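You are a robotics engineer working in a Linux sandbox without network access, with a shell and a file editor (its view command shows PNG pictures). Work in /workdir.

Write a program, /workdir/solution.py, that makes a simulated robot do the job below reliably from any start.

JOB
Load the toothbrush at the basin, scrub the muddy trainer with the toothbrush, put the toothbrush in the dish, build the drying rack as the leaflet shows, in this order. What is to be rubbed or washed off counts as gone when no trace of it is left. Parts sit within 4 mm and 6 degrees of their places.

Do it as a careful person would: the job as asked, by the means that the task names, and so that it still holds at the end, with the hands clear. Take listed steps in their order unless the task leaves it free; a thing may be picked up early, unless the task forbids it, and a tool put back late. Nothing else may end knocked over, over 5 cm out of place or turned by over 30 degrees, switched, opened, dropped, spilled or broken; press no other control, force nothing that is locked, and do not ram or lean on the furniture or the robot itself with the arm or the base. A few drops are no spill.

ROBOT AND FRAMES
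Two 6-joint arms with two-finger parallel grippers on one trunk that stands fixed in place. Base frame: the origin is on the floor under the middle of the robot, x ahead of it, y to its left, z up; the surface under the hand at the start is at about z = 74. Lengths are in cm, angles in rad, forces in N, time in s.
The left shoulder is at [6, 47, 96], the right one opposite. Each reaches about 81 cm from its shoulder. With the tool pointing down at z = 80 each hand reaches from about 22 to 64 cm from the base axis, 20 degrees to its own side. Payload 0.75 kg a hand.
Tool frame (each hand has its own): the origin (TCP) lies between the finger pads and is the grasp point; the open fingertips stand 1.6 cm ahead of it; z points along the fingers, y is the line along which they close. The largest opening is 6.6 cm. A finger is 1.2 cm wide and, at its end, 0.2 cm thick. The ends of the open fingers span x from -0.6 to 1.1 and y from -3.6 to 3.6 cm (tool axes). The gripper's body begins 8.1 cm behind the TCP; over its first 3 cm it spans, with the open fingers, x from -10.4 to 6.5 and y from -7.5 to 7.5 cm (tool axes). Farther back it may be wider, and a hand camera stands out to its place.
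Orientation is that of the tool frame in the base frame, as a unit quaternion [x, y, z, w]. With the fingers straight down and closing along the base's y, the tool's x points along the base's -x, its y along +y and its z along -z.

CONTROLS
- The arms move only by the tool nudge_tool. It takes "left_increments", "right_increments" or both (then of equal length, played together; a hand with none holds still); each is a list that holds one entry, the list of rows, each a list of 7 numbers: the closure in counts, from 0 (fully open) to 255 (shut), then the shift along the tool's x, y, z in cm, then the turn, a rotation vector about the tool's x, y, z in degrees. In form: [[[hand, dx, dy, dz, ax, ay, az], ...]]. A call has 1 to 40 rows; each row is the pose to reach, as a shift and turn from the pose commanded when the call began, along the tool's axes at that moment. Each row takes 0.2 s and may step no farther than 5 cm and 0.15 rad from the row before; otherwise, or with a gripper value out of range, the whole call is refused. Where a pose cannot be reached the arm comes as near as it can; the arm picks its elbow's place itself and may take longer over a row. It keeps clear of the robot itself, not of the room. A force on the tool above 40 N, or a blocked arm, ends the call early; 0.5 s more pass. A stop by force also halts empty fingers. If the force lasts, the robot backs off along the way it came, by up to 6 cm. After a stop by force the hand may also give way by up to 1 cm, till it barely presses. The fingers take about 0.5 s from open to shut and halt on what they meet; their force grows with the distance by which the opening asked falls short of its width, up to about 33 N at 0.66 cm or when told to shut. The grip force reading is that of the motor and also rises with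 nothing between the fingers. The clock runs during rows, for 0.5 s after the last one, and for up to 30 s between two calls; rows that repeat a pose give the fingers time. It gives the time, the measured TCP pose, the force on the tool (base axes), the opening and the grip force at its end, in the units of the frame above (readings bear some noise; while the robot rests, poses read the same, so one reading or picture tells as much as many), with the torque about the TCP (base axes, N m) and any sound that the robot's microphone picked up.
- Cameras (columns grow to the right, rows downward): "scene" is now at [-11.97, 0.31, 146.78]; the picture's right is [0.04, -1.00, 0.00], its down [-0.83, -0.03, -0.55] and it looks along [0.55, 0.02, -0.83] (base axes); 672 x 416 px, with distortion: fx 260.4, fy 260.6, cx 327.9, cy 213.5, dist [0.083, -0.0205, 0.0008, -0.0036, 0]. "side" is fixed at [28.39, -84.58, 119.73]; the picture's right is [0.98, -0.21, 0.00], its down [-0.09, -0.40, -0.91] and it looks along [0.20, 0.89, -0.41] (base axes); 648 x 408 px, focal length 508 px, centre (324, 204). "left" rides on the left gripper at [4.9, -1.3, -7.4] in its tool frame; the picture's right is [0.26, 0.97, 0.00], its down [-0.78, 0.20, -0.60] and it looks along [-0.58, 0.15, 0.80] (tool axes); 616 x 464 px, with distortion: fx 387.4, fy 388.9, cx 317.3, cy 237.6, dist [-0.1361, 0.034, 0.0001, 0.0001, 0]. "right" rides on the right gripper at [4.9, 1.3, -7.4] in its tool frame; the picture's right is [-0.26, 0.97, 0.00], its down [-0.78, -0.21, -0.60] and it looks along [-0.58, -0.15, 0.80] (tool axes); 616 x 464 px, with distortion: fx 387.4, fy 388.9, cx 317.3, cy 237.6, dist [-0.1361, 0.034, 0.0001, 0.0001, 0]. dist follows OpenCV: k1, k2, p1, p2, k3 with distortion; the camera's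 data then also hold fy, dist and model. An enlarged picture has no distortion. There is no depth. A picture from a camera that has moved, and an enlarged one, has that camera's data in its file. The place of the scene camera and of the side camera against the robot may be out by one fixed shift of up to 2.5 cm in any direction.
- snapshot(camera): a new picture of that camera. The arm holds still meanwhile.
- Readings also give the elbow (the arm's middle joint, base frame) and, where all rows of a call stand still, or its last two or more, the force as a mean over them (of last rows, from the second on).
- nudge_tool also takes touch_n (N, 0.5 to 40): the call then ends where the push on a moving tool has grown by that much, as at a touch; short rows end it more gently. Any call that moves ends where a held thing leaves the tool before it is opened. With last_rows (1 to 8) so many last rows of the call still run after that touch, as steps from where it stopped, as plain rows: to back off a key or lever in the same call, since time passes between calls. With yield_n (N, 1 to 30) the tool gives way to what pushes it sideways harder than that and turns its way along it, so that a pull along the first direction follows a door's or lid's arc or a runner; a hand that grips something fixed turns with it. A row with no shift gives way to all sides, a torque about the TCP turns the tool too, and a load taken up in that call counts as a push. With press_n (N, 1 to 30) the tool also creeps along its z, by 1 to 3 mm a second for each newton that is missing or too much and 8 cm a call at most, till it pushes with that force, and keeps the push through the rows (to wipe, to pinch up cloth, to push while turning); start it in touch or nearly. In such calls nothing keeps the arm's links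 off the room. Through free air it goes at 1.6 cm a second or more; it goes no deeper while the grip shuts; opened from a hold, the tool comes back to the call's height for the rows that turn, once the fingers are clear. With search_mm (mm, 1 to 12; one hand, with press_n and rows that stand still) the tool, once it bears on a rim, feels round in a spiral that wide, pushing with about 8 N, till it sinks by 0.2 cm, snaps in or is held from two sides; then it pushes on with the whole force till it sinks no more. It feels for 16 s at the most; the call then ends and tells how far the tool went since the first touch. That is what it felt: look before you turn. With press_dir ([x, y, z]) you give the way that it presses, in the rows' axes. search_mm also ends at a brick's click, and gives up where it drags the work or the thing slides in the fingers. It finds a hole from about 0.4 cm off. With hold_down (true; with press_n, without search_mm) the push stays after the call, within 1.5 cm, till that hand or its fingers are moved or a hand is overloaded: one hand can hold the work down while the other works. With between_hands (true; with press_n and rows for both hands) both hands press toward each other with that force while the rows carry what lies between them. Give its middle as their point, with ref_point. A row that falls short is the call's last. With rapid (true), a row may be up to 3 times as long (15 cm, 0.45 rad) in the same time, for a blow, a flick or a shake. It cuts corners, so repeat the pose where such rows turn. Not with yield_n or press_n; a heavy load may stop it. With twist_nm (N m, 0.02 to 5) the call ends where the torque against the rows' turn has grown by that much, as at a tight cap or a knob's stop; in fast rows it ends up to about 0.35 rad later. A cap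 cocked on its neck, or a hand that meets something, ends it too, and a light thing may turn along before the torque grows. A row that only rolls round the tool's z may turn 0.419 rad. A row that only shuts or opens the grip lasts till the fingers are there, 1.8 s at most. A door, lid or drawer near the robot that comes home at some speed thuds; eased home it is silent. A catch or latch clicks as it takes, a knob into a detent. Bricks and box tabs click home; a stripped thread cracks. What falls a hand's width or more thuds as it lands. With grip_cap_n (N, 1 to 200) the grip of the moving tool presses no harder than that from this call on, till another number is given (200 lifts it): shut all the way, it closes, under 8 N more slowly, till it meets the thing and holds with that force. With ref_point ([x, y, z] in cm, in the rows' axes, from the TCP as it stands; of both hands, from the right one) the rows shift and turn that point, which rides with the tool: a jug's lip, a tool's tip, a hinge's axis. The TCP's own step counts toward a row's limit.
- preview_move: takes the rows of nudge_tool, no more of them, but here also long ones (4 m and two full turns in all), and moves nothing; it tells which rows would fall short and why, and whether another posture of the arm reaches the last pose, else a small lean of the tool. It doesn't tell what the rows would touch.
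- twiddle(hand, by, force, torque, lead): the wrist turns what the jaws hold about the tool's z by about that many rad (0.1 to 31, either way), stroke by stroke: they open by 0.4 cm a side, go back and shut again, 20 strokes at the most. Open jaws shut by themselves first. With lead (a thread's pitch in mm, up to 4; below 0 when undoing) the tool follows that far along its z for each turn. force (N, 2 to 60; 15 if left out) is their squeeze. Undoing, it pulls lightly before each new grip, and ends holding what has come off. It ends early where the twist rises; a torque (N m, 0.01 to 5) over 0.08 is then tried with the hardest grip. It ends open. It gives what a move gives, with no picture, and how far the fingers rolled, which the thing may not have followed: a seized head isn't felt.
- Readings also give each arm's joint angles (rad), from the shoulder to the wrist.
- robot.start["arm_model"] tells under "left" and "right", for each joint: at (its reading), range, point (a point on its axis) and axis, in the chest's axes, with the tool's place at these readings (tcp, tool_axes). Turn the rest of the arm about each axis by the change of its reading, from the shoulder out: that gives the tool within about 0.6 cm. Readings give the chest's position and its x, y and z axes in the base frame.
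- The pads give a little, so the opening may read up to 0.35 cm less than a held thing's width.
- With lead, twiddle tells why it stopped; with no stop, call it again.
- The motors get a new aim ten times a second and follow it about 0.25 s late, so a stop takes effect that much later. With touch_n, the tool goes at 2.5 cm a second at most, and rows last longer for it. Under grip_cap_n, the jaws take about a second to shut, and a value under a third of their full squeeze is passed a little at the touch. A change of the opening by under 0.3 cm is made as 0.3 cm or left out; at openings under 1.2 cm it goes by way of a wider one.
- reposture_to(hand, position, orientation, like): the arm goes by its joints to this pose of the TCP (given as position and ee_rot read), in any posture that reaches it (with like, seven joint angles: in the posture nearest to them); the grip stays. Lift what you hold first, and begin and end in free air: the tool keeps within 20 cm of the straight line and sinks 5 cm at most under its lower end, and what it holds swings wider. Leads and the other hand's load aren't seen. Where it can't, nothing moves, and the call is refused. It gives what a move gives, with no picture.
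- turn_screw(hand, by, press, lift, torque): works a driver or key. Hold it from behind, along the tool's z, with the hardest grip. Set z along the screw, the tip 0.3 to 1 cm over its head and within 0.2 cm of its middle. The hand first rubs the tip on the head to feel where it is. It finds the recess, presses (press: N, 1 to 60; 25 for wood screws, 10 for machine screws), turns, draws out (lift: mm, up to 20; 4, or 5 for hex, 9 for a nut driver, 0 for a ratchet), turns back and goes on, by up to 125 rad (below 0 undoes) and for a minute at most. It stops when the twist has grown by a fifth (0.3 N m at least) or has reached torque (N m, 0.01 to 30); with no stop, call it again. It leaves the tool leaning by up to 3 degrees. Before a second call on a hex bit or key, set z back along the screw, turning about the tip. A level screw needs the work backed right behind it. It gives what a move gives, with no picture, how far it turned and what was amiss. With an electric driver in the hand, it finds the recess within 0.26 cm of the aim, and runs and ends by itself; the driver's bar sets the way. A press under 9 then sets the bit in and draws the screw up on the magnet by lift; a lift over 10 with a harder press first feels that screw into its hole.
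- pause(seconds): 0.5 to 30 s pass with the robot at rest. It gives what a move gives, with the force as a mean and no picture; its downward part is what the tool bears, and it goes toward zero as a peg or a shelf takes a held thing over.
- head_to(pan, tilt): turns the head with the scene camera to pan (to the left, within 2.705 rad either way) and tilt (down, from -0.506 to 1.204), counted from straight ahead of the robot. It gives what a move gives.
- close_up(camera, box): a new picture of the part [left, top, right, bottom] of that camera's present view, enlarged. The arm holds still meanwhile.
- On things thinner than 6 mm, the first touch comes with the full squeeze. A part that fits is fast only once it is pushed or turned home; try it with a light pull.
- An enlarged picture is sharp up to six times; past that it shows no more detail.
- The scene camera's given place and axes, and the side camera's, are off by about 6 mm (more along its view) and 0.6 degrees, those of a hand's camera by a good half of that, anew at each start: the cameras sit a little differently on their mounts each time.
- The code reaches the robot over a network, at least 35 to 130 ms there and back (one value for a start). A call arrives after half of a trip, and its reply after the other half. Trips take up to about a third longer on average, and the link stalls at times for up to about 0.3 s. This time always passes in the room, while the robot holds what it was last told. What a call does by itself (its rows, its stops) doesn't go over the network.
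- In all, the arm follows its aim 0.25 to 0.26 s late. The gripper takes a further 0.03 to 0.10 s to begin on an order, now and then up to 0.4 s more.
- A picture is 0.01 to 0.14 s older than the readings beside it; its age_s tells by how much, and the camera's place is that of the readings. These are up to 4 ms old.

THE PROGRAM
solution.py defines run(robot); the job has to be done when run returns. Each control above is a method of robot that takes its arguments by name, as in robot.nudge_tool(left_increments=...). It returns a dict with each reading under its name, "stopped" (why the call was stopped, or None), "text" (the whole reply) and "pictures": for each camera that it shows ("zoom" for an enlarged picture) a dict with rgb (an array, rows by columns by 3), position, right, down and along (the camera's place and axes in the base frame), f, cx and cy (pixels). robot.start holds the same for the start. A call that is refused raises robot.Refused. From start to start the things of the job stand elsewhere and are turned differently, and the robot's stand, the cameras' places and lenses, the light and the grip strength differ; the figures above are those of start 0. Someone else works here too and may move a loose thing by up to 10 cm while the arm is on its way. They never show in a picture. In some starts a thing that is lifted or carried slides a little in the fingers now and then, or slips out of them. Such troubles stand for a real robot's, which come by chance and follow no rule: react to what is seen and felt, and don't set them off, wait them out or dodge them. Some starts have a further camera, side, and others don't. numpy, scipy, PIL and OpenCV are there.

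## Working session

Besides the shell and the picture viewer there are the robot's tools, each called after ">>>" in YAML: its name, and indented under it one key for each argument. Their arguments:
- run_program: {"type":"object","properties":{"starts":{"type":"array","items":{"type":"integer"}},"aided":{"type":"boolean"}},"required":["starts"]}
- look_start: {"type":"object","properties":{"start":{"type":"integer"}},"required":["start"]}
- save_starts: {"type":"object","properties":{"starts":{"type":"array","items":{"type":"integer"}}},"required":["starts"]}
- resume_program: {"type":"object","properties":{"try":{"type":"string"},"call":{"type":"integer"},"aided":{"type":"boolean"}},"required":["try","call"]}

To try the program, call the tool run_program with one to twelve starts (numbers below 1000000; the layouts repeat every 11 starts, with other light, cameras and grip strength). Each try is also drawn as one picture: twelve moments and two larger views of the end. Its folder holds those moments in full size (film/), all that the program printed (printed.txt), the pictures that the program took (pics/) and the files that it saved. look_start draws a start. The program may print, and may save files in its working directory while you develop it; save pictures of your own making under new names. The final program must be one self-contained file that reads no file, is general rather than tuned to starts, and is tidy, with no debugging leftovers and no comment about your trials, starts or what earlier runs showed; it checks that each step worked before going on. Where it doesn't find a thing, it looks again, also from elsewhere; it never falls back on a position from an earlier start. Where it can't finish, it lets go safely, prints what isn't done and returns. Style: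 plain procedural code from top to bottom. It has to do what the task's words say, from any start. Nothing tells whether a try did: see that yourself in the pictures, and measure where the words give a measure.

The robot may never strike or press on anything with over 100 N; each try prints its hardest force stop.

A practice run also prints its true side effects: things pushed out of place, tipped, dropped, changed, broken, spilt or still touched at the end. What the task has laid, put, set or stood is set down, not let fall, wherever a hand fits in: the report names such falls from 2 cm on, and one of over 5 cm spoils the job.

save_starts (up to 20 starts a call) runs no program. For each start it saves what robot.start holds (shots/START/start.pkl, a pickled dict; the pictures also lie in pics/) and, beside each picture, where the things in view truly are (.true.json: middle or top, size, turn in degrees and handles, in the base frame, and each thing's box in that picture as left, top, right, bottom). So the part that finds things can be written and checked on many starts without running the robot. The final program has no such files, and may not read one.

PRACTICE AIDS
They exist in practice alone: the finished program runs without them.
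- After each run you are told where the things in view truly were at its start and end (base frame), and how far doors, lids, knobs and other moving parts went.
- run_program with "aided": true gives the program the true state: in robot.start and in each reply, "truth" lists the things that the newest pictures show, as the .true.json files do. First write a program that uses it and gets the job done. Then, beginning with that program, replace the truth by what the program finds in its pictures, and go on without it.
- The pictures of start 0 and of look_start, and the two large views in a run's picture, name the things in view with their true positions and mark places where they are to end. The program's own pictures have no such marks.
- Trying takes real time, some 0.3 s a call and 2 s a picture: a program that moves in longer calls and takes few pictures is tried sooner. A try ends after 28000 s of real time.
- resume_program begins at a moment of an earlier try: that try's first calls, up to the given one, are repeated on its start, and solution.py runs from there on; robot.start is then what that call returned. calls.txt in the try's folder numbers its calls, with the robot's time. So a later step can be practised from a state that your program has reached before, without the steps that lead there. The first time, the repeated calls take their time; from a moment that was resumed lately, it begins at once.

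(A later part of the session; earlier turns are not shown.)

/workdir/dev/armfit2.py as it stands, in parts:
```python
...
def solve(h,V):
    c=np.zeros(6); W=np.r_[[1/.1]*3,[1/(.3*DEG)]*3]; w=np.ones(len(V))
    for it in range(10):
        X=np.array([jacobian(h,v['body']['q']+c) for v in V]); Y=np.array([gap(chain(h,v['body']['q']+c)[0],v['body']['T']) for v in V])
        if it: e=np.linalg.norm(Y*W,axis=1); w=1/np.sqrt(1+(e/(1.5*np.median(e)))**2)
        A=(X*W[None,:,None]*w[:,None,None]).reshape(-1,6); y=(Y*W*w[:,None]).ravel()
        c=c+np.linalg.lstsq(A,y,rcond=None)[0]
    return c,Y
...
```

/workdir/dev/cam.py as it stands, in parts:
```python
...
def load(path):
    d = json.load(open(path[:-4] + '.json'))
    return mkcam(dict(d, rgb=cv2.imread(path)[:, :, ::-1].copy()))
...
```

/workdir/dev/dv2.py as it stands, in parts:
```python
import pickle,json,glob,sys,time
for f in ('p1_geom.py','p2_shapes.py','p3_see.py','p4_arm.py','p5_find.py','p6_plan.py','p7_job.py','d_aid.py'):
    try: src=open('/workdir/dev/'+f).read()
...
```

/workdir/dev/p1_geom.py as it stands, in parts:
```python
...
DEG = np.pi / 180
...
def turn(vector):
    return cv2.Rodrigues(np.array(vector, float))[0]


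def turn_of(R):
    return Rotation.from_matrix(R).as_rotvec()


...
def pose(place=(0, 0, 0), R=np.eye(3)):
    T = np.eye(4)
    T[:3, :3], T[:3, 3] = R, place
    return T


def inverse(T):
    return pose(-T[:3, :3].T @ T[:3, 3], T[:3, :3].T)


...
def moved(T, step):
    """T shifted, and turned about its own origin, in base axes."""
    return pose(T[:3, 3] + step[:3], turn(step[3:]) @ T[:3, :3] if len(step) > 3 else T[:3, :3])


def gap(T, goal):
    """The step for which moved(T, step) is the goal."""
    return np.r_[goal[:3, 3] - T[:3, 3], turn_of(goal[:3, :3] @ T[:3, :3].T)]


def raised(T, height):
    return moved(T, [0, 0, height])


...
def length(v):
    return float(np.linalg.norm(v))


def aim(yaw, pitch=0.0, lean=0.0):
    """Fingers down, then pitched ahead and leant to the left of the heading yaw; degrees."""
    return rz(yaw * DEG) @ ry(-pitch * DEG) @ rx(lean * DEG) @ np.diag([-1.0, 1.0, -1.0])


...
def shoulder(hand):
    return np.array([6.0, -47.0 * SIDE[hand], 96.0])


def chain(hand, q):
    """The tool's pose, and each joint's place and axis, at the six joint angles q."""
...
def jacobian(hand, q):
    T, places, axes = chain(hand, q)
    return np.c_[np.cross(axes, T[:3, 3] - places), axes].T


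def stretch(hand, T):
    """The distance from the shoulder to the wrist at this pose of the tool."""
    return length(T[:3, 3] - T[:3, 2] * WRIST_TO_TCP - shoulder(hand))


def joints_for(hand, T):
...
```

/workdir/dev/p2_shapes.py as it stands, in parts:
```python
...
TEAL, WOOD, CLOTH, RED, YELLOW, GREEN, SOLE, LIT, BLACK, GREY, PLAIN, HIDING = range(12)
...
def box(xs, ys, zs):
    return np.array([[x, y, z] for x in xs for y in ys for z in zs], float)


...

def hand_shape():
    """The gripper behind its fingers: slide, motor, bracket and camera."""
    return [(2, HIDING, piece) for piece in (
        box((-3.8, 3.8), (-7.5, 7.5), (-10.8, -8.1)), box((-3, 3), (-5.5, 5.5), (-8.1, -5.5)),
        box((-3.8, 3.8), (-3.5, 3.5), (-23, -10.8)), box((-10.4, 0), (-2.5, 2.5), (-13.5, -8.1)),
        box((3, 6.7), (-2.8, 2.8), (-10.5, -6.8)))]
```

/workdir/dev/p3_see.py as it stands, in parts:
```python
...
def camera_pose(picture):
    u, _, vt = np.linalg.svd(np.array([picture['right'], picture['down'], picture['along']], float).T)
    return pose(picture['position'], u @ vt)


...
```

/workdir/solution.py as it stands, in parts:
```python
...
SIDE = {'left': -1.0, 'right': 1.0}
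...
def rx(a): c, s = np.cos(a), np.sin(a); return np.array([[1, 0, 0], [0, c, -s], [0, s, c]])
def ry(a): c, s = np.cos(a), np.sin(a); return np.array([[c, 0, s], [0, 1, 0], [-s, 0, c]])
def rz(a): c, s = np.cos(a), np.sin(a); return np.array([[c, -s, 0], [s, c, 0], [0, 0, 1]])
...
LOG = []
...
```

```bash
cd /workdir/dev; python3 - <<'E'
s=open('p2_shapes.py').read()
a=s.index('def hand_shape')
s=s[:a]+'''def hand_shape():
    """The gripper behind its fingers: slide, finger roots, motor, bracket and camera."""
    return [(2, HIDING, piece) for piece in (
        box((-3.2, 3.2), (-7.5, 7.5), (-10.8, -8.1)), box((-2.8, 2.8), (-6.5, 6.5), (-8.1, -5.5)),
        box((-3.8, 3.8), (-3.5, 3.5), (-23.5, -10.8)), box((-11, 0), (-2.5, 2.5), (-15, -9)),
        box((3, 6.6), (-2.4, 2.4), (-9.8, -6.8)))]
'''
open('p2_shapes.py','w').write(s)
E
cat > p4_arm.py <<'E'


# ---------------------------------------------------------------- the arms

LOWEST = np.array([-2.95, -1.7, 0.2, -2.95, 0.2, -2.95])
HIGHEST = np.array([2.95, 1.15, 2.95, 2.95, 2.1, 2.95])
MOST_STRETCH = 59.3
FRICTION = np.array([0.2, 1.07, 0.5, 0.2, 0.27, 0.21]) * DEG
# How far the six joint readings, the shoulder's place and its tilt may be out.
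ERROR_SPREAD = np.r_[[3 * DEG] * 6, [1.2] * 3, [0.5 * DEG] * 2]
OPEN = 6.6


def read_tool(reply, hand):
    return pose(reply[hand + '_position'], Rotation.from_quat(reply[hand + '_ee_rot']).as_matrix())


def new_arm(hand, start):
    mount = inverse(read_tool(start, hand)) @ camera_pose(start['pictures'][hand])
    return dict(hand=hand, errors=np.zeros(11), cover=np.diag(ERROR_SPREAD ** 2), looks=[], mount=mount, order=None,
                edges=np.array([-FRICTION, FRICTION]), opening=OPEN, held=None)


def take_readings(world, reply):
    """Keeps each arm's joint angles, sharpened by the finer reading of the tool's pose, and its jaws' width."""
    weights = 1 / np.r_[[0.015] * 3, [0.0008] * 3]
    for hand, arm in world['arms'].items():
        q = np.delete(reply[hand + '_joint angles'], 2)
        A = jacobian(hand, q) * weights[:, None]
        miss = gap(chain(hand, q)[0], read_tool(reply, hand)) * weights
        arm['q'] = q + np.linalg.solve(A.T @ A + np.eye(6) / 0.0007 ** 2, A.T @ miss)
        arm['width'] = reply[hand + '_gripper_width']
        if arm['held']:
            arm['held']['T'] = tool(arm) @ inverse(arm['grasp'])
    return reply


def footing(arm):
    errors, centre = arm['errors'], shoulder(arm['hand'])
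    return pose(centre + errors[6:9], turn([errors[9], errors[10], 0])) @ pose(-centre)


def tool(arm, q=None):
    """Where the tool truly is at these joint readings."""
    return footing(arm) @ chain(arm['hand'], (arm['q'] if q is None else q) + arm['errors'][:6])[0]


def joints_to(arm, T):
    """The joint readings at which the tool truly is at T, or as near as it gets."""
    return joints_for(arm['hand'], inverse(footing(arm)) @ T) - arm['errors'][:6]


def ease(arm, T):
    """How well the arm reaches T: under 0 not at all, 1 with room to spare."""
    q = joints_to(arm, T)
    as_read = length(UPPER_ARM + ry(q[2] - np.pi / 2)[:, 0] * FOREARM)
    reach = max(as_read, stretch(arm['hand'], inverse(footing(arm)) @ T))
    return min((MOST_STRETCH - reach) / 4, (q - LOWEST).min() / 0.3, (HIGHEST - q).min() / 0.3, 1.0)


def error_terms(arm, q):
    """How the tool's pose changes with each of the arm's errors."""
    J = jacobian(arm['hand'], q + arm['errors'][:6])
    lever = tool(arm, q)[:3, 3] - shoulder(arm['hand'])
    return np.c_[J, np.eye(6)[:, :3], np.r_[np.cross(np.eye(3)[:2], lever).T, np.eye(3)[:, :2]]]


def calibrate(arm):
    """Fits the arm's errors to all that its camera has seen, the latest look counting most."""
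    for _ in range(4):
        normal_matrix, pull = np.diag(ERROR_SPREAD ** -2.0), -arm['errors'] / ERROR_SPREAD ** 2
        for look in arm['looks']:
            slack = np.r_[[0.07] * 3, [0.15 * DEG] * 3] * (0.3 if look is arm['looks'][-1] else 1)
            trust = np.linalg.inv(look['cover'] + np.diag(slack ** 2))
            miss, A = gap(tool(arm, look['q']), look['T']), error_terms(arm, look['q'])
            trust /= np.sqrt(1 + miss @ trust @ miss / 30)
            normal_matrix, pull = normal_matrix + A.T @ trust @ A, pull + A.T @ trust @ miss
        arm['errors'] = arm['errors'] + np.linalg.solve(normal_matrix, pull)
    arm['cover'] = np.linalg.inv(normal_matrix)


def doubt(arm, q):
    """The spread of the tool's true pose at these readings."""
    A = error_terms(arm, q)
    return np.sqrt(np.diag(A @ arm['cover'] @ A.T))


def sag(q):
    """How far the arm's own weight holds each joint from its order."""
    fore = q[1] + q[2] - np.pi / 2
    out = np.cos(q[4]) * np.cos(fore) - np.sin(q[4]) * np.cos(q[3]) * np.sin(fore)
    down = np.sin(q[4]) * np.cos(fore) + np.cos(q[4]) * np.cos(q[3]) * np.sin(fore)
    return -DEG * np.array([0, 1.2 * np.sin(q[1] + 0.2) + 0.68 * np.cos(fore) + 0.33 * out, 0.37 * np.cos(fore), 0,
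                            0.3 * (np.cos(q[4]) * np.cos(q[3]) * np.cos(fore) - np.sin(q[4]) * np.sin(fore)), 0])


def closure(opening):
    return float(np.interp(opening, [0, 2.51, 4.48, OPEN], [255, 160, 80, 0]))


def swing_to(world, arm, q):
    """Goes by the joints through free air; after it the arm's order is known."""
    T = chain(arm['hand'], q)[0]
    take_readings(world, world['robot'].reposture_to(
        hand=arm['hand'], position=T[:3, 3].tolist(), orientation=Rotation.from_matrix(T[:3, :3]).as_quat().tolist(),
        like=np.insert(q, 2, 0).tolist()))
    arm['order'] = q


def send(world, arm, orders, **options):
    """Plays joint orders as rows. Tells whether they ran to their end."""
    hand, poses = arm['hand'], [chain(arm['hand'], arm['order'])[0]]
    steps = [arm['order']]
    for order in orders:
        step = gap(poses[-1], chain(hand, order)[0])
        count = int(max(length(step[:3]) / 4.2, length(step[3:]) / 0.13)) + 1
        for q in np.linspace(steps[-1], order, count + 1)[1:]:
            steps.append(q)
            poses.append(chain(hand, q)[0])
    for first in range(0, len(poses) - 1, 40):
        local = [inverse(poses[first]) @ T for T in poses[first + 1:first + 41]]
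        rows = [[closure(arm['opening']), *T[:3, 3].tolist(), *(turn_of(T[:3, :3]) / DEG).tolist()] for T in local]
        reply = take_readings(world, world['robot'].nudge_tool(**{hand + '_increments': [rows]}, **options))
        arm['order'] = steps[first + len(rows)]
        if reply['stopped']:
            print('stopped:', reply['stopped'])
            arm['order'], arm['adrift'] = arm['q'] + sag(arm['q']), True
            return False
    return True


def follow(world, arm, path, pace=2.5, learn=True):
    """Leads the arm along a list of joint readings, at so many cm a row, against its weight and friction."""
    start = arm['q']
    path = np.array([start, *path])
    poses = [chain(arm['hand'], q)[0] for q in path]
    steps = np.array([gap(a, b) for a, b in zip(poses, poses[1:])])
    rows = np.max([np.linalg.norm(steps[:, :3], axis=1) / pace, np.linalg.norm(steps[:, 3:], axis=1) / pace * 20,
                   np.abs(np.diff(path, axis=0)).max(1) / pace * 20], axis=0)
    along = np.r_[0, np.cumsum(rows + 1e-9)]
    count = int(along[-1] + 2 * min(along[-1], 1.5)) + 1
    ramp = np.minimum(np.minimum(np.arange(count) + 1, np.arange(count, 0, -1) - 0.5), 3)
    goals = np.array([np.interp(np.cumsum(ramp) / ramp.sum() * along[-1], along, joint) for joint in path.T]).T
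    lag, turning, way, orders = arm['order'] - start - sag(start), start.copy(), np.zeros(6), []
    for q in goals:
        moving = np.abs(q - turning) > 0.025 * DEG
        way = np.where(moving, np.sign(q - turning), way)
        turning = np.where(moving, q, turning)
        lag = np.where(way > 0, arm['edges'][1], np.where(way < 0, arm['edges'][0], lag))
        orders.append(q + sag(q) + lag)
    done = send(world, arm, orders)
    if done and learn:
        change = np.clip(path[-1] - arm['q'], -0.6 * DEG, 0.6 * DEG) * np.abs(way)
        arm['edges'] += change * np.where([way < 0, way > 0], 0.8, 0.3)
    return done


def line(arm, goal, start=None):
    """The joint readings along the straight way to the goal."""
    start = tool(arm) if start is None else start
    step = gap(start, goal)
    count = int(max(length(step[:3]), length(step[3:]) * 20)) + 1
    return [joints_to(arm, moved(start, step * k / count)) for k in range(1, count + 1)]


def settle(world, arm, goal, within=0.05):
    """Corrects what friction has left, till the tool is within so many cm of the goal."""
    for _ in range(6):
        miss = gap(tool(arm), goal)
        if max(length(miss[:3]), length(miss[3:]) * 10) < within:
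            return True
        if not follow(world, arm, line(arm, goal), 1.0):
            return False
    return length(gap(tool(arm), goal)[:3]) < 3 * within


def set_jaws(world, arm, opening, **options):
    arm['opening'] = opening
    return send(world, arm, [arm['order']] * 3, **options)
E
cat > d_aid.py <<'E'


# ---- development aids
import pickle, time
np.set_printoptions(precision=2, suppress=True, linewidth=200)
def truth_poses(truth):
    out = {}; seen = set()
    for t in truth:
        n = t['name']
        if 'centre' not in t or 'yaw' not in t or (n, tuple(t['centre'])) in seen: continue
        seen.add((n, tuple(t['centre']))); c = np.array(t['centre']); a = t['yaw'] * DEG; g = np.r_[c[:2], TABLE]
        if n == 'rack tray': out['tray'] = pose(g, rz(a + np.pi / 2))
        if n == 'side frame': out['frame' + '12'['frame1' in out]] = pose(c, rz(a - np.pi / 2) @ rx(np.pi / 2)) @ pose([0, 0, -8.25])
        if n == 'cross rail': out['rail' + '12'['rail1' in out]] = pose(c, rz(a + np.pi / 2))
        if 'washed insole' in n: out[n.split()[0] + ' insole'] = pose(c, rz(a)) @ pose([4.85, -(.3 if 'left' in n else -.3), -.2])
        if 'trainer' in n: out['left trainer' if 'washed' in n else 'right trainer'] = pose(g, rz(a))
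        if n == 'toothbrush': out['toothbrush'] = pose(c + [0, 0, .03], rz(a))
        if n == 'basin': out['basin'] = pose(g)
        if n == 'dish': out['dish'] = pose(g, rz(a + np.pi / 2))
    return out
E
cat > build.sh <<'E'
#!/bin/bash
# usage: build.sh [extra files]  -> /workdir/solution.py
cd /workdir/dev; cat $(ls p[0-9]_*.py) "$@" > ../solution.py; python3 -m py_compile ../solution.py && wc -l ../solution.py
E
chmod +x build.sh
cat > t_move.py <<'E'

def run(robot):
    world = dict(robot=robot, arms={h: new_arm(h, robot.start) for h in SIDE})
    take_readings(world, robot.start)
    for h, arm in world['arms'].items():
        swing_to(world, arm, joints_to(arm, pose([25, -60 * SIDE[h], 108], aim(0))))
    rng = np.random.default_rng(1); LOG = []
    arm = world['arms']['left']
    real = robot.nudge_tool
    class Spy:
        def __getattr__(self, n): return getattr(robot, n)
        def nudge_tool(self, **k):
            r = real(**k); LOG.append((dict(r), k)); return r
    world['robot'] = Spy()
    for k in range(14):
        while True:
            G = pose([rng.uniform(30, 65), rng.uniform(5, 50), rng.uniform(92, 100)], aim(rng.uniform(-70, 30), rng.uniform(0, 40)))
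            if ease(arm, G) > .2: break
        q = joints_to(arm, G)
        follow(world, arm, list(np.linspace(arm['q'], q, 12)[1:]))
        s = 'far %.2f %s' % (length(gap(tool(arm), G)[:3]), (q - arm['q']) / DEG)
        for j in range(4):
            follow(world, arm, line(arm, G), 1.0); s += ' | %.2f' % length(gap(tool(arm), G)[:3])
        print(s, (q - arm['q']) / DEG)
        a = tool(arm); take_readings(world, robot.pause(seconds=3)); print('  creep', gap(a, tool(arm))[:3], 'edges', (arm['edges'] / DEG).ravel())
        G = raised(G, -2); q = joints_to(arm, G); follow(world, arm, line(arm, G), .7)
        print('  down', gap(tool(arm), G)[:3], (q - arm['q']) / DEG)
    pickle.dump(LOG, open('log.pkl', 'wb'))
E
./build.sh d_aid.py t_move.py
```

```text
709 ../solution.py
```

>>> run_program:
  starts: [7]
  aided: true

```text
start 7: the program ran to its end; ended at 175 s after 100 calls; force stops 0; side effects: none; picture: runs/008_start7/film.png
truly, at the start (base frame, cm): toothbrush middle [55.1, 45.2, 76.0], turned 5.0 degrees; basin middle [72.6, 29.4, 77.0], turned -94.0 degrees; muddy trainer middle [34.4, 22.2, 79.3], turned -2.0 degrees; dish top [31.3, 47.2, 74.4], turned -93.0 degrees; rack tray middle [34.7, 0.0, 75.4], turned -91.0 degrees; side frame middle [60.6, 8.0, 74.6], turned 101.0 degrees; cross rail middle [36.2, -18.5, 74.9], turned 0.0 degrees; side frame middle [61.5, -16.5, 74.6], turned 86.0 degrees; cross rail middle [35.4, -23.5, 74.9], turned 0.0 degrees; washed trainer middle [40.3, 35.0, 79.3], turned -5.0 degrees; left washed insole middle [29.8, -31.4, 75.8], turned -11.0 degrees; right washed insole middle [27.6, -43.0, 75.8], turned -11.0 degrees; brush rest middle [53.2, 45.0, 75.1], turned -85.0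 degrees; insole ball middle [38.7, -33.3, 75.8], turned to -0.0 degrees (shut -50.0, open 65.0); dish middle [31.3, 47.2, 74.8], turned -93.0 degrees; insole toe middle [43.8, -34.6, 75.8], turned to 0.0 degrees (shut -50.0, open 65.0)
truly, at the end (base frame, cm): toothbrush middle [55.1, 45.2, 76.0], turned 5.0 degrees; basin middle [72.6, 29.4, 77.0], turned -94.0 degrees; muddy trainer middle [34.4, 22.2, 79.3], turned -2.0 degrees; dish top [31.3, 47.2, 74.4], turned -93.0 degrees; rack tray middle [34.7, 0.0, 75.4], turned -91.0 degrees; side frame middle [60.6, 8.0, 74.6], turned 101.0 degrees; cross rail middle [36.2, -18.5, 74.9], turned 0.0 degrees; side frame middle [61.5, -16.5, 74.6], turned 86.0 degrees; cross rail middle [35.4, -23.5, 74.9], turned 0.0 degrees; washed trainer middle [40.3, 35.0, 79.3], turned -5.0 degrees; left washed insole middle [29.8, -31.4, 75.8], turned -11.0 degrees; right washed insole middle [27.6, -43.0, 75.8], turned -11.0 degrees; dish middle [31.3, 47.2, 74.8], turned -93.0 degrees; brush rest middle [53.2, 45.0, 75.1], turned -85.0 degrees; insole ball middle [36.5, -44.6, 75.8], turned to -0.0 degrees (shut -50.0, open 65.0); insole toe middle [41.7, -45.3, 75.8], turned to 0.0 degrees (shut -50.0, open 65.0)
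truly, parts that move: insole ball turns from -50 (shut) to 65 (open) degrees: -0 at the start, -0 to -0 on the way, -0 at the end; insole toe turns from -50 (shut) to 65 (open) degrees: 0 at the start, 0 to 0 on the way, 0 at the end; insole ball turns from -50 (shut) to 65 (open) degrees: -0 at the start, -0 to -0 on the way, -0 at the end; insole ball turns from -50 (shut) to 65 (open) degrees: -0 at the start, -0 to -0 on the way, -0 at the end
| 0.17 [-0.18 -0.11  0.04  0.04  0.02  0.17]
  creep [0.13 0.04 0.01] edges [-0.49 -0.75 -0.81 -0.02  0.03 -0.02 -0.23  1.27  0.12  0.25  0.54  0.01]
  down [-0.29 -0.24 -0.02] [ 0.29 -0.37  0.72  0.55 -0.4  -0.7 ]
far 0.36 [ 0.45  0.32  0.07 -0.69 -0.2   0.68] | 0.14 | 0.15 | 0.13 | 0.14 [-0.13  0.08 -0.31  0.16  0.04 -0.36]
  creep [-0.04 -0.01  0.1 ] edges [-0.06 -0.92 -0.48 -0.3  -0.24  0.06  0.11  1.08  0.33  0.11  0.15  0.22]
  down [-0.04  0.1  -0.08] [-0.04 -0.1   0.29  0.01 -0.06 -0.19]
far 0.19 [-0.16  0.05 -0.36  0.02  0.36 -0.18] | 0.14 | 0.28 | 0.15 | 0.08 [-0.05  0.01  0.14  0.08 -0.16 -0.27]
  creep [-0.05 -0.03 -0.  ] edges [-0.2  -0.98 -0.41  0.08 -0.22 -0.09  0.09  0.97  0.55  0.53  0.19 -0.03]
  down [ 0.06 -0.01  0.12] [ 0.   -0.06 -0.1   0.07 -0.02 -0.38]
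far 0.20 [ 0.13  0.13 -0.42 -0.02  0.38  0.4 ] | 0.19 | 0.10 | 0.11 | 0.08 [-0.1  -0.05  0.22  0.21 -0.19 -0.09]
  creep [-0.07  0.    0.  ] edges [-0.14 -1.02 -0.47  0.08 -0.25 -0.26  0.16  0.92  0.5   0.37  0.14  0.05]
  down [-0.11 -0.06  0.01] [ 0.09 -0.12  0.14  0.07  0.04  0.01]
far 0.28 [ 0.04  0.55 -0.37 -0.18  0.21  0.56] | 0.09 | 0.12 | 0.35 | 0.05 [ 0.04 -0.06  0.06  0.02 -0.09  0.08]
  creep [-0.07  0.01 -0.03] edges [-0.01 -1.04 -0.21 -0.05 -0.34 -0.11  0.19  1.22  0.64  0.17 -0.25  0.3 ]
  down [0.07 0.04 0.27] [-0.06 -0.3  -0.04 -0.   -0.07 -0.11]
far 0.09 [ 0.2   0.42 -0.2  -0.36  0.22  0.48] | 0.42 | 0.22 | 0.13 | 0.04 [ 0.1   0.06 -0.14 -0.18  0.23  0.18]
  creep [ 0.06  0.01 -0.04] edges [ 0.06 -0.65 -0.43 -0.34 -0.02  0.12  0.28  0.84  0.32 -0.07  0.17  0.66]
  down [-0.07  0.03  0.08] [ 0.12 -0.38  0.21 -0.25 -0.06  0.11]
far 0.42 [-0.14  0.31  0.14  0.19 -0.03 -0.36] | 0.26 | 0.08 | 0.04 | 0.06 [ 0.02 -0.01  0.03  0.06 -0.13 -0.15]
  creep [ 0.02 -0.02 -0.  ] edges [-0.13 -0.65 -0.22 -0.28 -0.08  0.03  0.2   0.84  0.66 -0.05  0.12  0.36]
  down [ 0.1   0.02 -0.23] [-0.08  0.08  0.38 -0.27 -0.59  0.18]
far 0.46 [ 0.   -0.4  -0.15 -0.25  0.44  0.25] | 0.09 | 0.13 | 0.05 | 0.06 [-0.01  0.09 -0.24  0.09  0.19  0.05]
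  creep [-0.02  0.05 -0.13] edges [-0.16 -0.84 -0.45 -0.48 -0.1   0.08  0.13  0.97  0.58 -0.16  0.1   0.47]
  down [-0.01 -0.14 -0.  ] [ 0.02  0.13 -0.29  0.31  0.03 -0.52]
far 0.21 [ 0.23 -0.32  0.45  0.09 -0.35  0.08] | 0.12 | 0.21 | 0.14 | 0.06 [-0.07  0.13 -0.06  0.13  0.06  0.15]
  creep [ 0.08 -0.06 -0.03] edges [ 0.07 -0.81 -0.44 -0.18 -0.13  0.23  0.38  0.92  0.57 -0.03  0.04  0.47]
  down [ 0.16 -0.02  0.18] [-0.25 -0.1  -0.13  0.27 -0.26 -0.61]
```

```bash
cd /workdir/dev; cat > an_move.py <<'E'
from dv2 import *
L=pickle.load(open('../runs/008_start7/log.pkl','rb'))
T=pose([25,60,108],aim(0)); prev=None; D=[]
for r,k in L:
    row=k['left_increments'][0][-1]; T=T@pose(row[1:4],turn(np.array(row[4:])*DEG))
    qc=joints_for('left',T); w=dict(arms=dict(left=dict(held=None))); take_readings(w,r); q=w['arms']['left']['q']
    J=jacobian('left',q); tau=J.T@np.r_[np.array(r['left_force'])/100,r['left_ft_torque']]
    if prev is not None: D.append((len(k['left_increments'][0]),(qc-prev[0])/DEG,(q-prev[1])/DEG,(qc-q-sag(q))/DEG,tau,(q-np.delete(r['left_joint angles'],2))/DEG))
    prev=qc,q
for d in D[18:42]: print(d[0],'dcmd',d[1],'dq',d[2],'lag',d[3],'tau',d[4])
lag=np.array([d[3] for d in D]); tau=np.array([d[4] for d in D])
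for j in range(6): c=np.polyfit(tau[:,j],lag[:,j],1); print(j,c,np.std(lag[:,j]-np.polyval(c,tau[:,j])),lag[:,j].std())
print(np.std([d[5] for d in D],0))
E
python3 an_move.py
```

```text
1 dcmd [-0.31 -0.04 -0.01 -0.15  0.02 -0.06] dq [-0.14 -0.01 -0.06  0.09 -0.01 -0.44] lag [-0.01 -0.95 -0.26 -0.14  0.    0.19] tau [0.52 3.06 2.72 0.13 0.72 0.03]
1 dcmd [ 0.3  -0.03  0.48 -0.12 -0.03  0.54] dq [ 0.11 -0.03 -0.03 -0.09 -0.03  0.6 ] lag [ 0.18 -0.95  0.25 -0.17  0.    0.12] tau [-0.55 -0.12 -3.13 -0.12 -2.42 -0.01]
1 dcmd [-0.02  0.    0.06 -0.05 -0.01 -0.31] dq [ 0.07 -0.01  0.09 -0.26 -0.17 -0.01] lag [ 0.09 -0.94  0.22  0.04  0.17 -0.18] tau [-0.09  0.29 -2.93  0.07 -2.64  0.05]
1 dcmd [-0.21  0.01 -0.02  0.27 -0.03 -0.18] dq [ 0.   -0.02  0.01  0.06  0.   -0.07] lag [-0.13 -0.91  0.19  0.24  0.13 -0.28] tau [-0.13 -0.79 -4.3  -0.04 -3.29  0.03]
6 dcmd [-0.08  2.81  2.66  0.01 -3.29 -0.22] dq [-0.12  0.72  2.59  0.17 -2.76 -0.63] lag [-0.08  1.19  0.26  0.08 -0.4   0.13] tau [ 0.54 -1.6  -0.56  0.11  0.39 -0.02]
16 dcmd [  0.65   6.56  -9.47 -39.85   2.1   88.52] dq [  0.36   6.62  -8.81 -39.2    1.54  88.3 ] lag [ 0.22  1.24 -0.39 -0.57  0.13  0.36] tau [-1.86  0.88  3.47  0.49  2.87  0.02]
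1 dcmd [ 0.04  0.05 -0.1  -0.48  0.13  0.15] dq [ 0.01 -0.01 -0.01 -0.59 -0.07  0.42] lag [ 0.25  1.3  -0.48 -0.46  0.34  0.08] tau [-0.21 -1.51 -1.29 -0.36 -0.22  0.  ]
1 dcmd [ 0.03  0.05 -0.09 -0.02  0.19 -0.28] dq [ 0.18  0.01  0.01 -0.32  0.    0.02] lag [ 0.1   1.34 -0.58 -0.16  0.53 -0.22] tau [-0.16 -0.96 -0.56 -0.14 -0.06  0.03]
1 dcmd [-0.34  0.04 -0.1   0.49  0.19 -0.2 ] dq [-0.15  0.14 -0.25  0.62  0.69 -0.38] lag [-0.09  1.24 -0.43 -0.29  0.03 -0.04] tau [-1.57  1.18  4.63  0.69  3.63 -0.01]
1 dcmd [ 0.01 -2.24  0.74 -0.58 -0.73  0.26] dq [-0.02 -0.07  0.19 -0.51 -0.76  0.24] lag [-0.06 -0.93  0.12 -0.36  0.06 -0.02] tau [ 2.42 -0.38 -4.34 -0.38 -3.8  -0.01]
6 dcmd [ 0.01  3.02  2.3  -0.59 -2.25  2.04] dq [ 0.02  0.83  1.97 -0.77 -2.03  1.81] lag [-0.06  1.28  0.45 -0.18 -0.16  0.2 ] tau [ 0.09 -2.68 -2.25 -0.61 -0.51  0.02]
24 dcmd [ -31.75  -21.52   32.93   79.23  -26.07 -150.18] dq [ -31.58  -19.73   33.11   78.67  -26.1  -149.82] lag [-0.23 -0.8   0.24  0.38 -0.1  -0.16] tau [-1.15  0.3  -3.74  0.41 -2.22 -0.02]
1 dcmd [-0.11  2.23 -0.8   0.39  0.31 -0.1 ] dq [-0.01 -0.04  0.07  0.05 -0.13  0.29] lag [-0.34  1.47 -0.64  0.72  0.34 -0.54] tau [ 1.01  0.32  2.76 -0.32  1.47 -0.  ]
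1 dcmd [-0.11  0.13 -0.17  0.35  0.13 -0.33] dq [-0.21  0.31 -0.05  0.99  0.04 -0.88] lag [-0.24  1.29 -0.77  0.08  0.43  0.01] tau [ 1.21 -0.34  2.76 -0.39  1.79 -0.04]
1 dcmd [ 0.38 -2.26 -0.14 -0.75  0.1   0.6 ] dq [ 0.38 -0.27 -0.04 -0.66 -0.02  0.7 ] lag [-0.24 -0.69 -0.87 -0.01  0.56 -0.09] tau [ 0.37  3.36  2.64 -0.37  0.36  0.1 ]
1 dcmd [-0.42  2.18 -0.11  0.33  0.12 -0.3 ] dq [-0.13  0.24 -0.17  0.06  0.13 -0.41] lag [-0.52  1.25 -0.8   0.26  0.55  0.02] tau [ 1.53  0.72  4.08 -0.52  2.26 -0.04]
6 dcmd [-0.14  1.58  2.58  2.5  -2.95 -3.14] dq [-0.47  1.93  0.92  1.96 -2.05 -2.41] lag [-0.19  0.91  0.85  0.8  -0.36 -0.71] tau [ 0.15 -2.26 -2.12  0.42 -0.26 -0.05]
22 dcmd [ 38.43  10.79 -34.28 -63.86  31.43 132.21] dq [ 37.93  10.59 -32.83 -62.51  30.85 130.98] lag [ 0.31  1.29 -0.56 -0.55  0.22  0.51] tau [-1.34  2.06  5.18  0.39  3.44 -0.02]
2 dcmd [ 0.36  0.25  1.25 -0.48 -0.77  0.48] dq [ 0.54  0.24  0.44 -0.86 -0.39  0.99] lag [ 0.13  1.3   0.25 -0.17 -0.15 -0.  ] tau [-0.35 -2.38 -2.29 -0.48 -0.68  0.01]
1 dcmd [-0.36  0.06 -1.31  0.89  0.67 -0.72] dq [-0.23  0.29 -0.66  0.88  0.45 -1.07] lag [-0.    1.08 -0.4  -0.15  0.06  0.35] tau [-1.14  1.67  4.55  0.27  3.07 -0.  ]
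1 dcmd [ 0.33 -2.1   1.1  -0.94 -0.59  0.65] dq [ 0.11  0.02  0.09 -0.65 -0.29  0.42] lag [ 0.22 -1.03  0.61 -0.44 -0.24  0.58] tau [ 0.23 -0.51 -2.9  -0.24 -2.29  0.02]
1 dcmd [ 0.02 -0.18  0.16 -0.05  0.39  0.27] dq [ 0.16 -0.31  0.51 -0.22 -0.01  0.71] lag [ 0.08 -0.91  0.27 -0.27  0.16  0.15] tau [ 0.37  1.02 -2.15 -0.06 -2.48  0.01]
6 dcmd [-0.28  2.68  2.56 -0.34 -3.53  1.05] dq [-0.09  0.79  2.21 -0.33 -3.09  1.17] lag [-0.1   0.98  0.62 -0.29 -0.29  0.03] tau [ 0.17 -2.27 -2.27 -0.34 -0.72  0.01]
22 dcmd [ -54.27  -24.7    35.9    55.71  -17.74 -129.91] dq [ -54.12  -23.22   36.29   55.29  -18.1  -129.71] lag [-0.25 -0.9   0.2   0.13  0.08 -0.17] tau [-0.35  0.31 -3.64  0.55 -2.11 -0.03]
0 [-0.11  0.03] 0.17022406924176364 0.18982335873023792
1 [-0.22  0.29] 0.9154654622742843 0.983813530452631
2 [-0.14  0.01] 0.26807389525283265 0.5164587849342855
3 [ 0.1  -0.07] 0.2908878109345917 0.29280699359548695
4 [ 0.04 -0.  ] 0.2506909641652214 0.2603592114263344
5 [0.73 0.12] 0.31074244074078483 0.3118703563909293
[0.03 0.03 0.03 0.03 0.02 0.02]
```

```bash
cd /workdir/dev; cat > t_move.py <<'E'

def run(robot):
    world = dict(robot=robot, arms={h: new_arm(h, robot.start) for h in SIDE})
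    take_readings(world, robot.start)
    arm = world['arms']['left']
    swing_to(world, arm, joints_to(arm, pose([45, 30, 97], aim(-10, 20))))
    LOG = []
    def go(tag, d, n=1, hold=0, **kw):
        rows = [[0, *(np.array(d, float) * (k + 1) / n).tolist()] for k in range(n)]; rows += [rows[-1]] * hold
        r = take_readings(world, robot.nudge_tool(left_increments=[rows], **kw)); LOG.append((tag, rows[-1], arm['q'].copy(), dict(r)))
    for k in range(4): go('zero', [0] * 6)
    for k in range(10): go('tiny', [0, 0, .01, 0, 0, 0])
    for k in range(10): go('mm', [0, 0, .1, 0, 0, 0])
    for k in range(8): go('mm hold', [0, 0, .1, 0, 0, 0], 1, 6)
    for k in range(8): go('slow', [0, 0, -.3, 0, 0, 0], 10)
    for k in range(8): go('y', [0, .1, 0, 0, 0, 0], 2)
    for k in range(8): go('roll', [0, 0, 0, 0, 0, .2], 2)
    pickle.dump(LOG, open('log.pkl', 'wb'))
E
./build.sh d_aid.py t_move.py
cat > an_move.py <<'E'
from dv2 import *
L=pickle.load(open('../runs/009_start7/log.pkl','rb'))
T=pose([45,30,97],aim(-10,20)); q0=joints_for('left',T)
for tag,row,q,r in L:
    T=T@pose(row[1:4],turn(np.array(row[4:])*DEG)); qc=joints_for('left',T)
    print('%-8s'%tag,r['time'],'cmd',(qc-q0)/DEG,'lag',(qc-q)/DEG,'pos',gap(T,chain('left',q)[0])[:3],r['left_force'])
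E
```

```text
699 ../solution.py
```

>>> run_program:
  starts: [7]
  aided: true

```text
start 7: the program ran to its end; ended at 71 s after 57 calls; force stops 0; side effects: none; picture: runs/009_start7/film.png
truly, at the start (base frame, cm): toothbrush middle [55.1, 45.2, 76.0], turned 5.0 degrees; basin middle [72.6, 29.4, 77.0], turned -94.0 degrees; muddy trainer middle [34.4, 22.2, 79.3], turned -2.0 degrees; dish top [31.3, 47.2, 74.4], turned -93.0 degrees; rack tray middle [34.7, 0.0, 75.4], turned -91.0 degrees; side frame middle [60.6, 8.0, 74.6], turned 101.0 degrees; cross rail middle [36.2, -18.5, 74.9], turned 0.0 degrees; side frame middle [61.5, -16.5, 74.6], turned 86.0 degrees; cross rail middle [35.4, -23.5, 74.9], turned 0.0 degrees; washed trainer middle [40.3, 35.0, 79.3], turned -5.0 degrees; left washed insole middle [29.8, -31.4, 75.8], turned -11.0 degrees; right washed insole middle [27.6, -43.0, 75.8], turned -11.0 degrees; brush rest middle [53.2, 45.0, 75.1], turned -85.0 degrees; insole ball middle [38.7, -33.3, 75.8], turned to -0.0 degrees (shut -50.0, open 65.0); dish middle [31.3, 47.2, 74.8], turned -93.0 degrees; insole toe middle [43.8, -34.6, 75.8], turned to 0.0 degrees (shut -50.0, open 65.0)
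truly, at the end (base frame, cm): toothbrush middle [55.1, 45.2, 76.0], turned 5.0 degrees; basin middle [72.6, 29.4, 77.0], turned -94.0 degrees; muddy trainer middle [34.4, 22.2, 79.3], turned -2.0 degrees; dish top [31.3, 47.2, 74.4], turned -93.0 degrees; rack tray middle [34.7, 0.0, 75.4], turned -91.0 degrees; side frame middle [60.6, 8.0, 74.6], turned 101.0 degrees; cross rail middle [36.2, -18.5, 74.9], turned 0.0 degrees; side frame middle [61.5, -16.5, 74.6], turned 86.0 degrees; cross rail middle [35.4, -23.5, 74.9], turned 0.0 degrees; washed trainer middle [40.3, 35.0, 79.3], turned -5.0 degrees; left washed insole middle [29.8, -31.4, 75.8], turned -11.0 degrees; right washed insole middle [27.6, -43.0, 75.8], turned -11.0 degrees; brush rest middle [53.2, 45.0, 75.1], turned -85.0 degrees; dish middle [31.3, 47.2, 74.8], turned -93.0 degrees; insole ball middle [38.7, -33.3, 75.8], turned to -0.0 degrees (shut -50.0, open 65.0); insole toe middle [43.8, -34.6, 75.8], turned to 0.0 degrees (shut -50.0, open 65.0)
truly, parts that move: insole ball turns from -50 (shut) to 65 (open) degrees: -0 at the start, -0 to -0 on the way, -0 at the end; insole toe turns from -50 (shut) to 65 (open) degrees: 0 at the start, 0 to 0 on the way, 0 at the end
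```

```bash
cd /workdir/dev; python3 an_move.py
```

```text
zero     2.2 cmd [0. 0. 0. 0. 0. 0.] lag [-0.11 -2.05  0.25 -0.13 -0.51 -0.22] pos [-0.07 -0.08 -1.43] [11.8, -5.4, 0.5]
zero     2.9 cmd [0. 0. 0. 0. 0. 0.] lag [-0.09 -2.04  0.23 -0.15 -0.51 -0.15] pos [-0.07 -0.07 -1.43] [9.7, -6.5, 0.4]
zero     3.7 cmd [0. 0. 0. 0. 0. 0.] lag [-0.08 -2.03  0.22 -0.15 -0.51 -0.14] pos [-0.08 -0.06 -1.43] [9.1, -5.6, 0.5]
zero     4.5 cmd [0. 0. 0. 0. 0. 0.] lag [-0.09 -2.02  0.19 -0.15 -0.45 -0.15] pos [-0.08 -0.06 -1.44] [10.3, -5.9, 0.3]
tiny     5.2 cmd [-0.    0.01  0.   -0.   -0.02  0.  ] lag [-0.08 -1.95  0.13 -0.15 -0.45 -0.14] pos [-0.11 -0.05 -1.42] [10.3, -4.9, 0.4]
tiny     6.0 cmd [-0.    0.02  0.01 -0.   -0.03  0.  ] lag [-0.06 -1.93  0.12 -0.14 -0.47 -0.14] pos [-0.11 -0.03 -1.41] [8.1, -4.0, -2.0]
tiny     6.7 cmd [-0.    0.03  0.01 -0.   -0.05  0.  ] lag [-0.07 -1.91  0.12 -0.14 -0.5  -0.14] pos [-0.12 -0.03 -1.4 ] [6.6, -3.4, -1.3]
tiny     7.5 cmd [-0.01  0.05  0.02 -0.   -0.06  0.  ] lag [-0.06 -1.89  0.13 -0.14 -0.52 -0.13] pos [-0.12 -0.02 -1.38] [4.9, -2.2, -2.5]
tiny     8.3 cmd [-0.01  0.06  0.02 -0.   -0.08  0.  ] lag [-0.06 -1.87  0.14 -0.14 -0.54 -0.13] pos [-0.12 -0.02 -1.36] [7.8, -4.5, 0.2]
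tiny     9.1 cmd [-0.01  0.07  0.03 -0.01 -0.1   0.  ] lag [-0.06 -1.81  0.1  -0.11 -0.41 -0.14] pos [-0.1  -0.02 -1.32] [8.6, -4.8, 2.2]
tiny     9.8 cmd [-0.01  0.08  0.03 -0.01 -0.11  0.  ] lag [-0.06 -1.77  0.05 -0.11 -0.36 -0.14] pos [-0.11 -0.02 -1.32] [5.9, -3.7, 0.3]
tiny     10.6 cmd [-0.01  0.09  0.03 -0.01 -0.13  0.01] lag [-0.05 -1.75  0.05 -0.11 -0.38 -0.13] pos [-0.11 -0.01 -1.32] [7.6, -4.7, -0.2]
tiny     11.3 cmd [-0.01  0.1   0.04 -0.01 -0.14  0.01] lag [-0.05 -1.74  0.05 -0.11 -0.4  -0.13] pos [-0.11 -0.01 -1.31] [6.8, -4.4, 0.5]
tiny     12.1 cmd [-0.02  0.12  0.04 -0.01 -0.16  0.01] lag [-0.05 -1.71  0.05 -0.11 -0.42 -0.13] pos [-0.12 -0.   -1.29] [6.7, -3.6, 0.4]
mm       12.9 cmd [-0.03  0.23  0.08 -0.02 -0.32  0.01] lag [-0.07 -1.6   0.09 -0.12 -0.58 -0.12] pos [-0.16  0.   -1.2 ] [6.8, -2.9, 0.5]
mm       13.6 cmd [-0.05  0.35  0.12 -0.03 -0.48  0.02] lag [-0.1  -1.48  0.13 -0.12 -0.5  -0.09] pos [-0.13 -0.05 -1.08] [3.0, -2.2, 0.9]
mm       14.4 cmd [-0.06  0.47  0.17 -0.04 -0.64  0.03] lag [-0.08 -1.35  0.17 -0.14 -0.56 -0.11] pos [-0.12 -0.03 -0.97] [3.1, -2.4, 0.9]
mm       15.2 cmd [-0.08  0.59  0.2  -0.05 -0.79  0.03] lag [-0.06 -1.21  0.16 -0.15 -0.51  0.02] pos [-0.11 -0.03 -0.87] [2.2, -2.1, 2.2]
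mm       15.9 cmd [-0.09  0.71  0.24 -0.05 -0.95  0.04] lag [-0.06 -1.06  0.17 -0.18 -0.55  0.03] pos [-0.12 -0.03 -0.76] [2.2, -1.7, 1.5]
mm       16.7 cmd [-0.11  0.82  0.28 -0.06 -1.11  0.05] lag [-0.03 -0.97  0.19 -0.19 -0.58  0.05] pos [-0.11 -0.01 -0.67] [1.1, -1.3, 2.2]
mm       17.4 cmd [-0.12  0.94  0.32 -0.07 -1.27  0.05] lag [-0.04 -0.85  0.21 -0.18 -0.57  0.05] pos [-0.1  -0.02 -0.57] [2.1, -0.4, 2.7]
mm       18.2 cmd [-0.14  1.06  0.36 -0.08 -1.43  0.06] lag [-0.05 -0.74  0.25 -0.17 -0.63  0.06] pos [-0.1  -0.03 -0.47] [2.1, -1.0, 3.3]
mm       19.0 cmd [-0.15  1.18  0.39 -0.09 -1.58  0.07] lag [-0.07 -0.6   0.16 -0.15 -0.49  0.06] pos [-0.11 -0.03 -0.42] [4.6, -2.5, 3.4]
mm       19.7 cmd [-0.16  1.3   0.43 -0.1  -1.74  0.07] lag [-0.07 -0.5   0.13 -0.19 -0.45  0.06] pos [-0.12 -0.05 -0.35] [4.5, -1.5, 5.1]
mm hold  21.7 cmd [-0.18  1.43  0.47 -0.11 -1.9   0.08] lag [-0.09 -0.37  0.08 -0.14 -0.55 -0.01] pos [-0.17 -0.02 -0.3 ] [-2.9, 1.4, 1.5]
mm hold  23.7 cmd [-0.19  1.55  0.5  -0.12 -2.05  0.09] lag [-0.11 -0.28  0.07 -0.08 -0.62 -0.02] pos [-0.19 -0.   -0.23] [-0.1, -0.4, 2.8]
mm hold  25.6 cmd [-0.21  1.67  0.53 -0.13 -2.21  0.1 ] lag [-0.12 -0.22  0.03 -0.08 -0.34 -0.03] pos [-0.13 -0.05 -0.18] [0.5, -0.2, 4.3]
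mm hold  27.6 cmd [-0.22  1.79  0.57 -0.14 -2.37  0.1 ] lag [-0.11 -0.14 -0.01 -0.1  -0.46 -0.02] pos [-0.18 -0.02 -0.16] [0.4, 0.4, 4.1]
mm hold  29.5 cmd [-0.24  1.91  0.6  -0.15 -2.52  0.11] lag [-0.12 -0.19 -0.   -0.12 -0.54 -0.01] pos [-0.21 -0.02 -0.21] [-1.1, 0.7, 3.9]
mm hold  31.5 cmd [-0.25  2.04  0.63 -0.16 -2.68  0.12] lag [-0.12 -0.32  0.01 -0.14 -0.51 -0.01] pos [-0.2  -0.03 -0.3 ] [-1.5, 1.6, 3.2]
mm hold  33.5 cmd [-0.27  2.16  0.66 -0.17 -2.83  0.13] lag [-0.14 -0.43  0.03 -0.13 -0.57 -0.01] pos [-0.21 -0.03 -0.37] [-4.5, 1.1, 1.9]
mm hold  35.5 cmd [-0.28  2.28  0.69 -0.18 -2.99  0.13] lag [-0.15 -0.32  0.06 -0.14 -0.72 -0.  ] pos [-0.24 -0.02 -0.29] [-3.2, 1.1, 3.0]
slow     38.0 cmd [-0.24  1.91  0.6  -0.15 -2.52  0.11] lag [ 0.   -0.72 -0.07 -0.14 -0.25  0.09] pos [-0.13  0.03 -0.62] [1.2, -0.5, 1.4]
slow     40.6 cmd [-0.19  1.55  0.5  -0.12 -2.05  0.09] lag [ 0.05 -1.09 -0.19 -0.11  0.05  0.03] pos [-0.08  0.05 -0.93] [1.1, -1.8, -1.4]
slow     43.1 cmd [-0.15  1.18  0.39 -0.09 -1.58  0.07] lag [ 0.08 -1.43 -0.27 -0.06  0.03  0.01] pos [-0.12  0.11 -1.23] [-1.6, 0.7, -3.6]
slow     45.7 cmd [-0.11  0.82  0.28 -0.06 -1.11  0.05] lag [ 0.12 -1.79 -0.3  -0.02 -0.03 -0.01] pos [-0.13  0.15 -1.52] [4.7, -2.1, -3.5]
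slow     48.3 cmd [-0.06  0.47  0.17 -0.04 -0.64  0.03] lag [ 0.04 -2.06 -0.39  0.   -0.3  -0.01] pos [-0.26  0.17 -1.79] [0.2, 0.7, -6.1]
slow     50.8 cmd [-0.02  0.12  0.04 -0.01 -0.16  0.01] lag [ 0.1  -2.1  -0.37 -0.07 -0.05  0.09] pos [-0.16  0.14 -1.78] [-0.6, 1.3, -7.2]
slow     53.4 cmd [ 0.03 -0.23 -0.09  0.02  0.32 -0.01] lag [ 0.06 -1.99 -0.42 -0.03  0.05  0.05] pos [-0.16  0.11 -1.72] [2.5, -0.9, -4.7]
slow     55.9 cmd [ 0.08 -0.58 -0.22  0.04  0.8  -0.03] lag [ 0.01 -1.94 -0.45 -0.04 -0.32  0.03] pos [-0.28  0.15 -1.73] [0.3, -0.1, -7.9]
y        56.9 cmd [-0.08 -0.63 -0.16  0.1   0.77 -0.21] lag [-0.14 -1.97 -0.33  0.03 -0.44 -0.15] pos [-0.3   0.05 -1.7 ] [3.1, -1.6, -2.5]
y        57.9 cmd [-0.23 -0.67 -0.1   0.17  0.74 -0.39] lag [-0.22 -1.99 -0.29  0.09 -0.39 -0.23] pos [-0.28 -0.01 -1.68] [2.1, -1.2, -4.6]
y        58.8 cmd [-0.39 -0.72 -0.04  0.23  0.71 -0.57] lag [-0.28 -1.95 -0.22  0.08 -0.36 -0.29] pos [-0.25 -0.07 -1.6 ] [5.6, -3.5, -2.2]
y        59.8 cmd [-0.54 -0.77  0.02  0.29  0.68 -0.76] lag [-0.16 -1.97 -0.15  0.02 -0.4  -0.21] pos [-0.21 -0.01 -1.58] [5.4, -4.1, -1.8]
y        60.8 cmd [-0.7  -0.82  0.08  0.35  0.65 -0.94] lag [-0.04 -1.96 -0.12 -0.01 -0.43 -0.1 ] pos [-0.17  0.05 -1.56] [7.3, -4.1, -1.0]
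y        61.7 cmd [-0.85 -0.87  0.14  0.42  0.62 -1.12] lag [-0.2  -2.   -0.06  0.05 -0.46 -0.28] pos [-0.19 -0.04 -1.55] [6.6, -4.1, -1.0]
y        62.7 cmd [-1.01 -0.91  0.2   0.48  0.6  -1.31] lag [-0.14 -1.95 -0.    0.06 -0.4  -0.23] pos [-0.13 -0.03 -1.48] [9.9, -6.5, 0.3]
y        63.6 cmd [-1.16 -0.96  0.26  0.54  0.57 -1.49] lag [-0.3  -1.93  0.05  0.12 -0.45 -0.41] pos [-0.16 -0.13 -1.43] [9.1, -5.7, 0.3]
roll     64.6 cmd [-1.16 -0.96  0.26  0.54  0.57 -1.69] lag [-0.17 -1.85 -0.04  0.07 -0.37 -0.44] pos [-0.15 -0.04 -1.42] [10.1, -4.8, 0.3]
roll     65.6 cmd [-1.16 -0.96  0.26  0.54  0.57 -1.89] lag [-0.11 -1.81 -0.14  0.07 -0.16 -0.13] pos [-0.11 -0.01 -1.43] [7.8, -4.6, 0.0]
roll     66.5 cmd [-1.16 -0.96  0.26  0.54  0.57 -2.09] lag [-0.03 -1.77 -0.17  0.01 -0.19 -0.22] pos [-0.12  0.04 -1.42] [5.6, -4.0, -1.9]
roll     67.5 cmd [-1.16 -0.96  0.26  0.54  0.57 -2.29] lag [-0.03 -1.68 -0.24  0.01 -0.16 -0.1 ] pos [-0.14  0.05 -1.39] [9.9, -5.1, 0.1]
roll     68.5 cmd [-1.16 -0.96  0.26  0.54  0.57 -2.49] lag [-0.01 -1.67 -0.23 -0.01 -0.16 -0.11] pos [-0.14  0.05 -1.38] [6.2, -3.4, -2.2]
roll     69.4 cmd [-1.16 -0.96  0.26  0.54  0.57 -2.69] lag [ 0.04 -1.67 -0.21  0.   -0.05 -0.26] pos [-0.08  0.07 -1.36] [8.1, -4.8, 0.1]
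roll     70.4 cmd [-1.16 -0.96  0.26  0.54  0.57 -2.89] lag [ 0.12 -1.66 -0.21 -0.4  -0.05  0.36] pos [-0.11  0.03 -1.36] [5.3, -3.1, -1.8]
roll     71.3 cmd [-1.16 -0.96  0.26  0.54  0.57 -3.09] lag [ 0.1  -1.63 -0.25  0.17 -0.06 -0.12] pos [-0.06  0.16 -1.35] [7.8, -1.9, -1.3]
```

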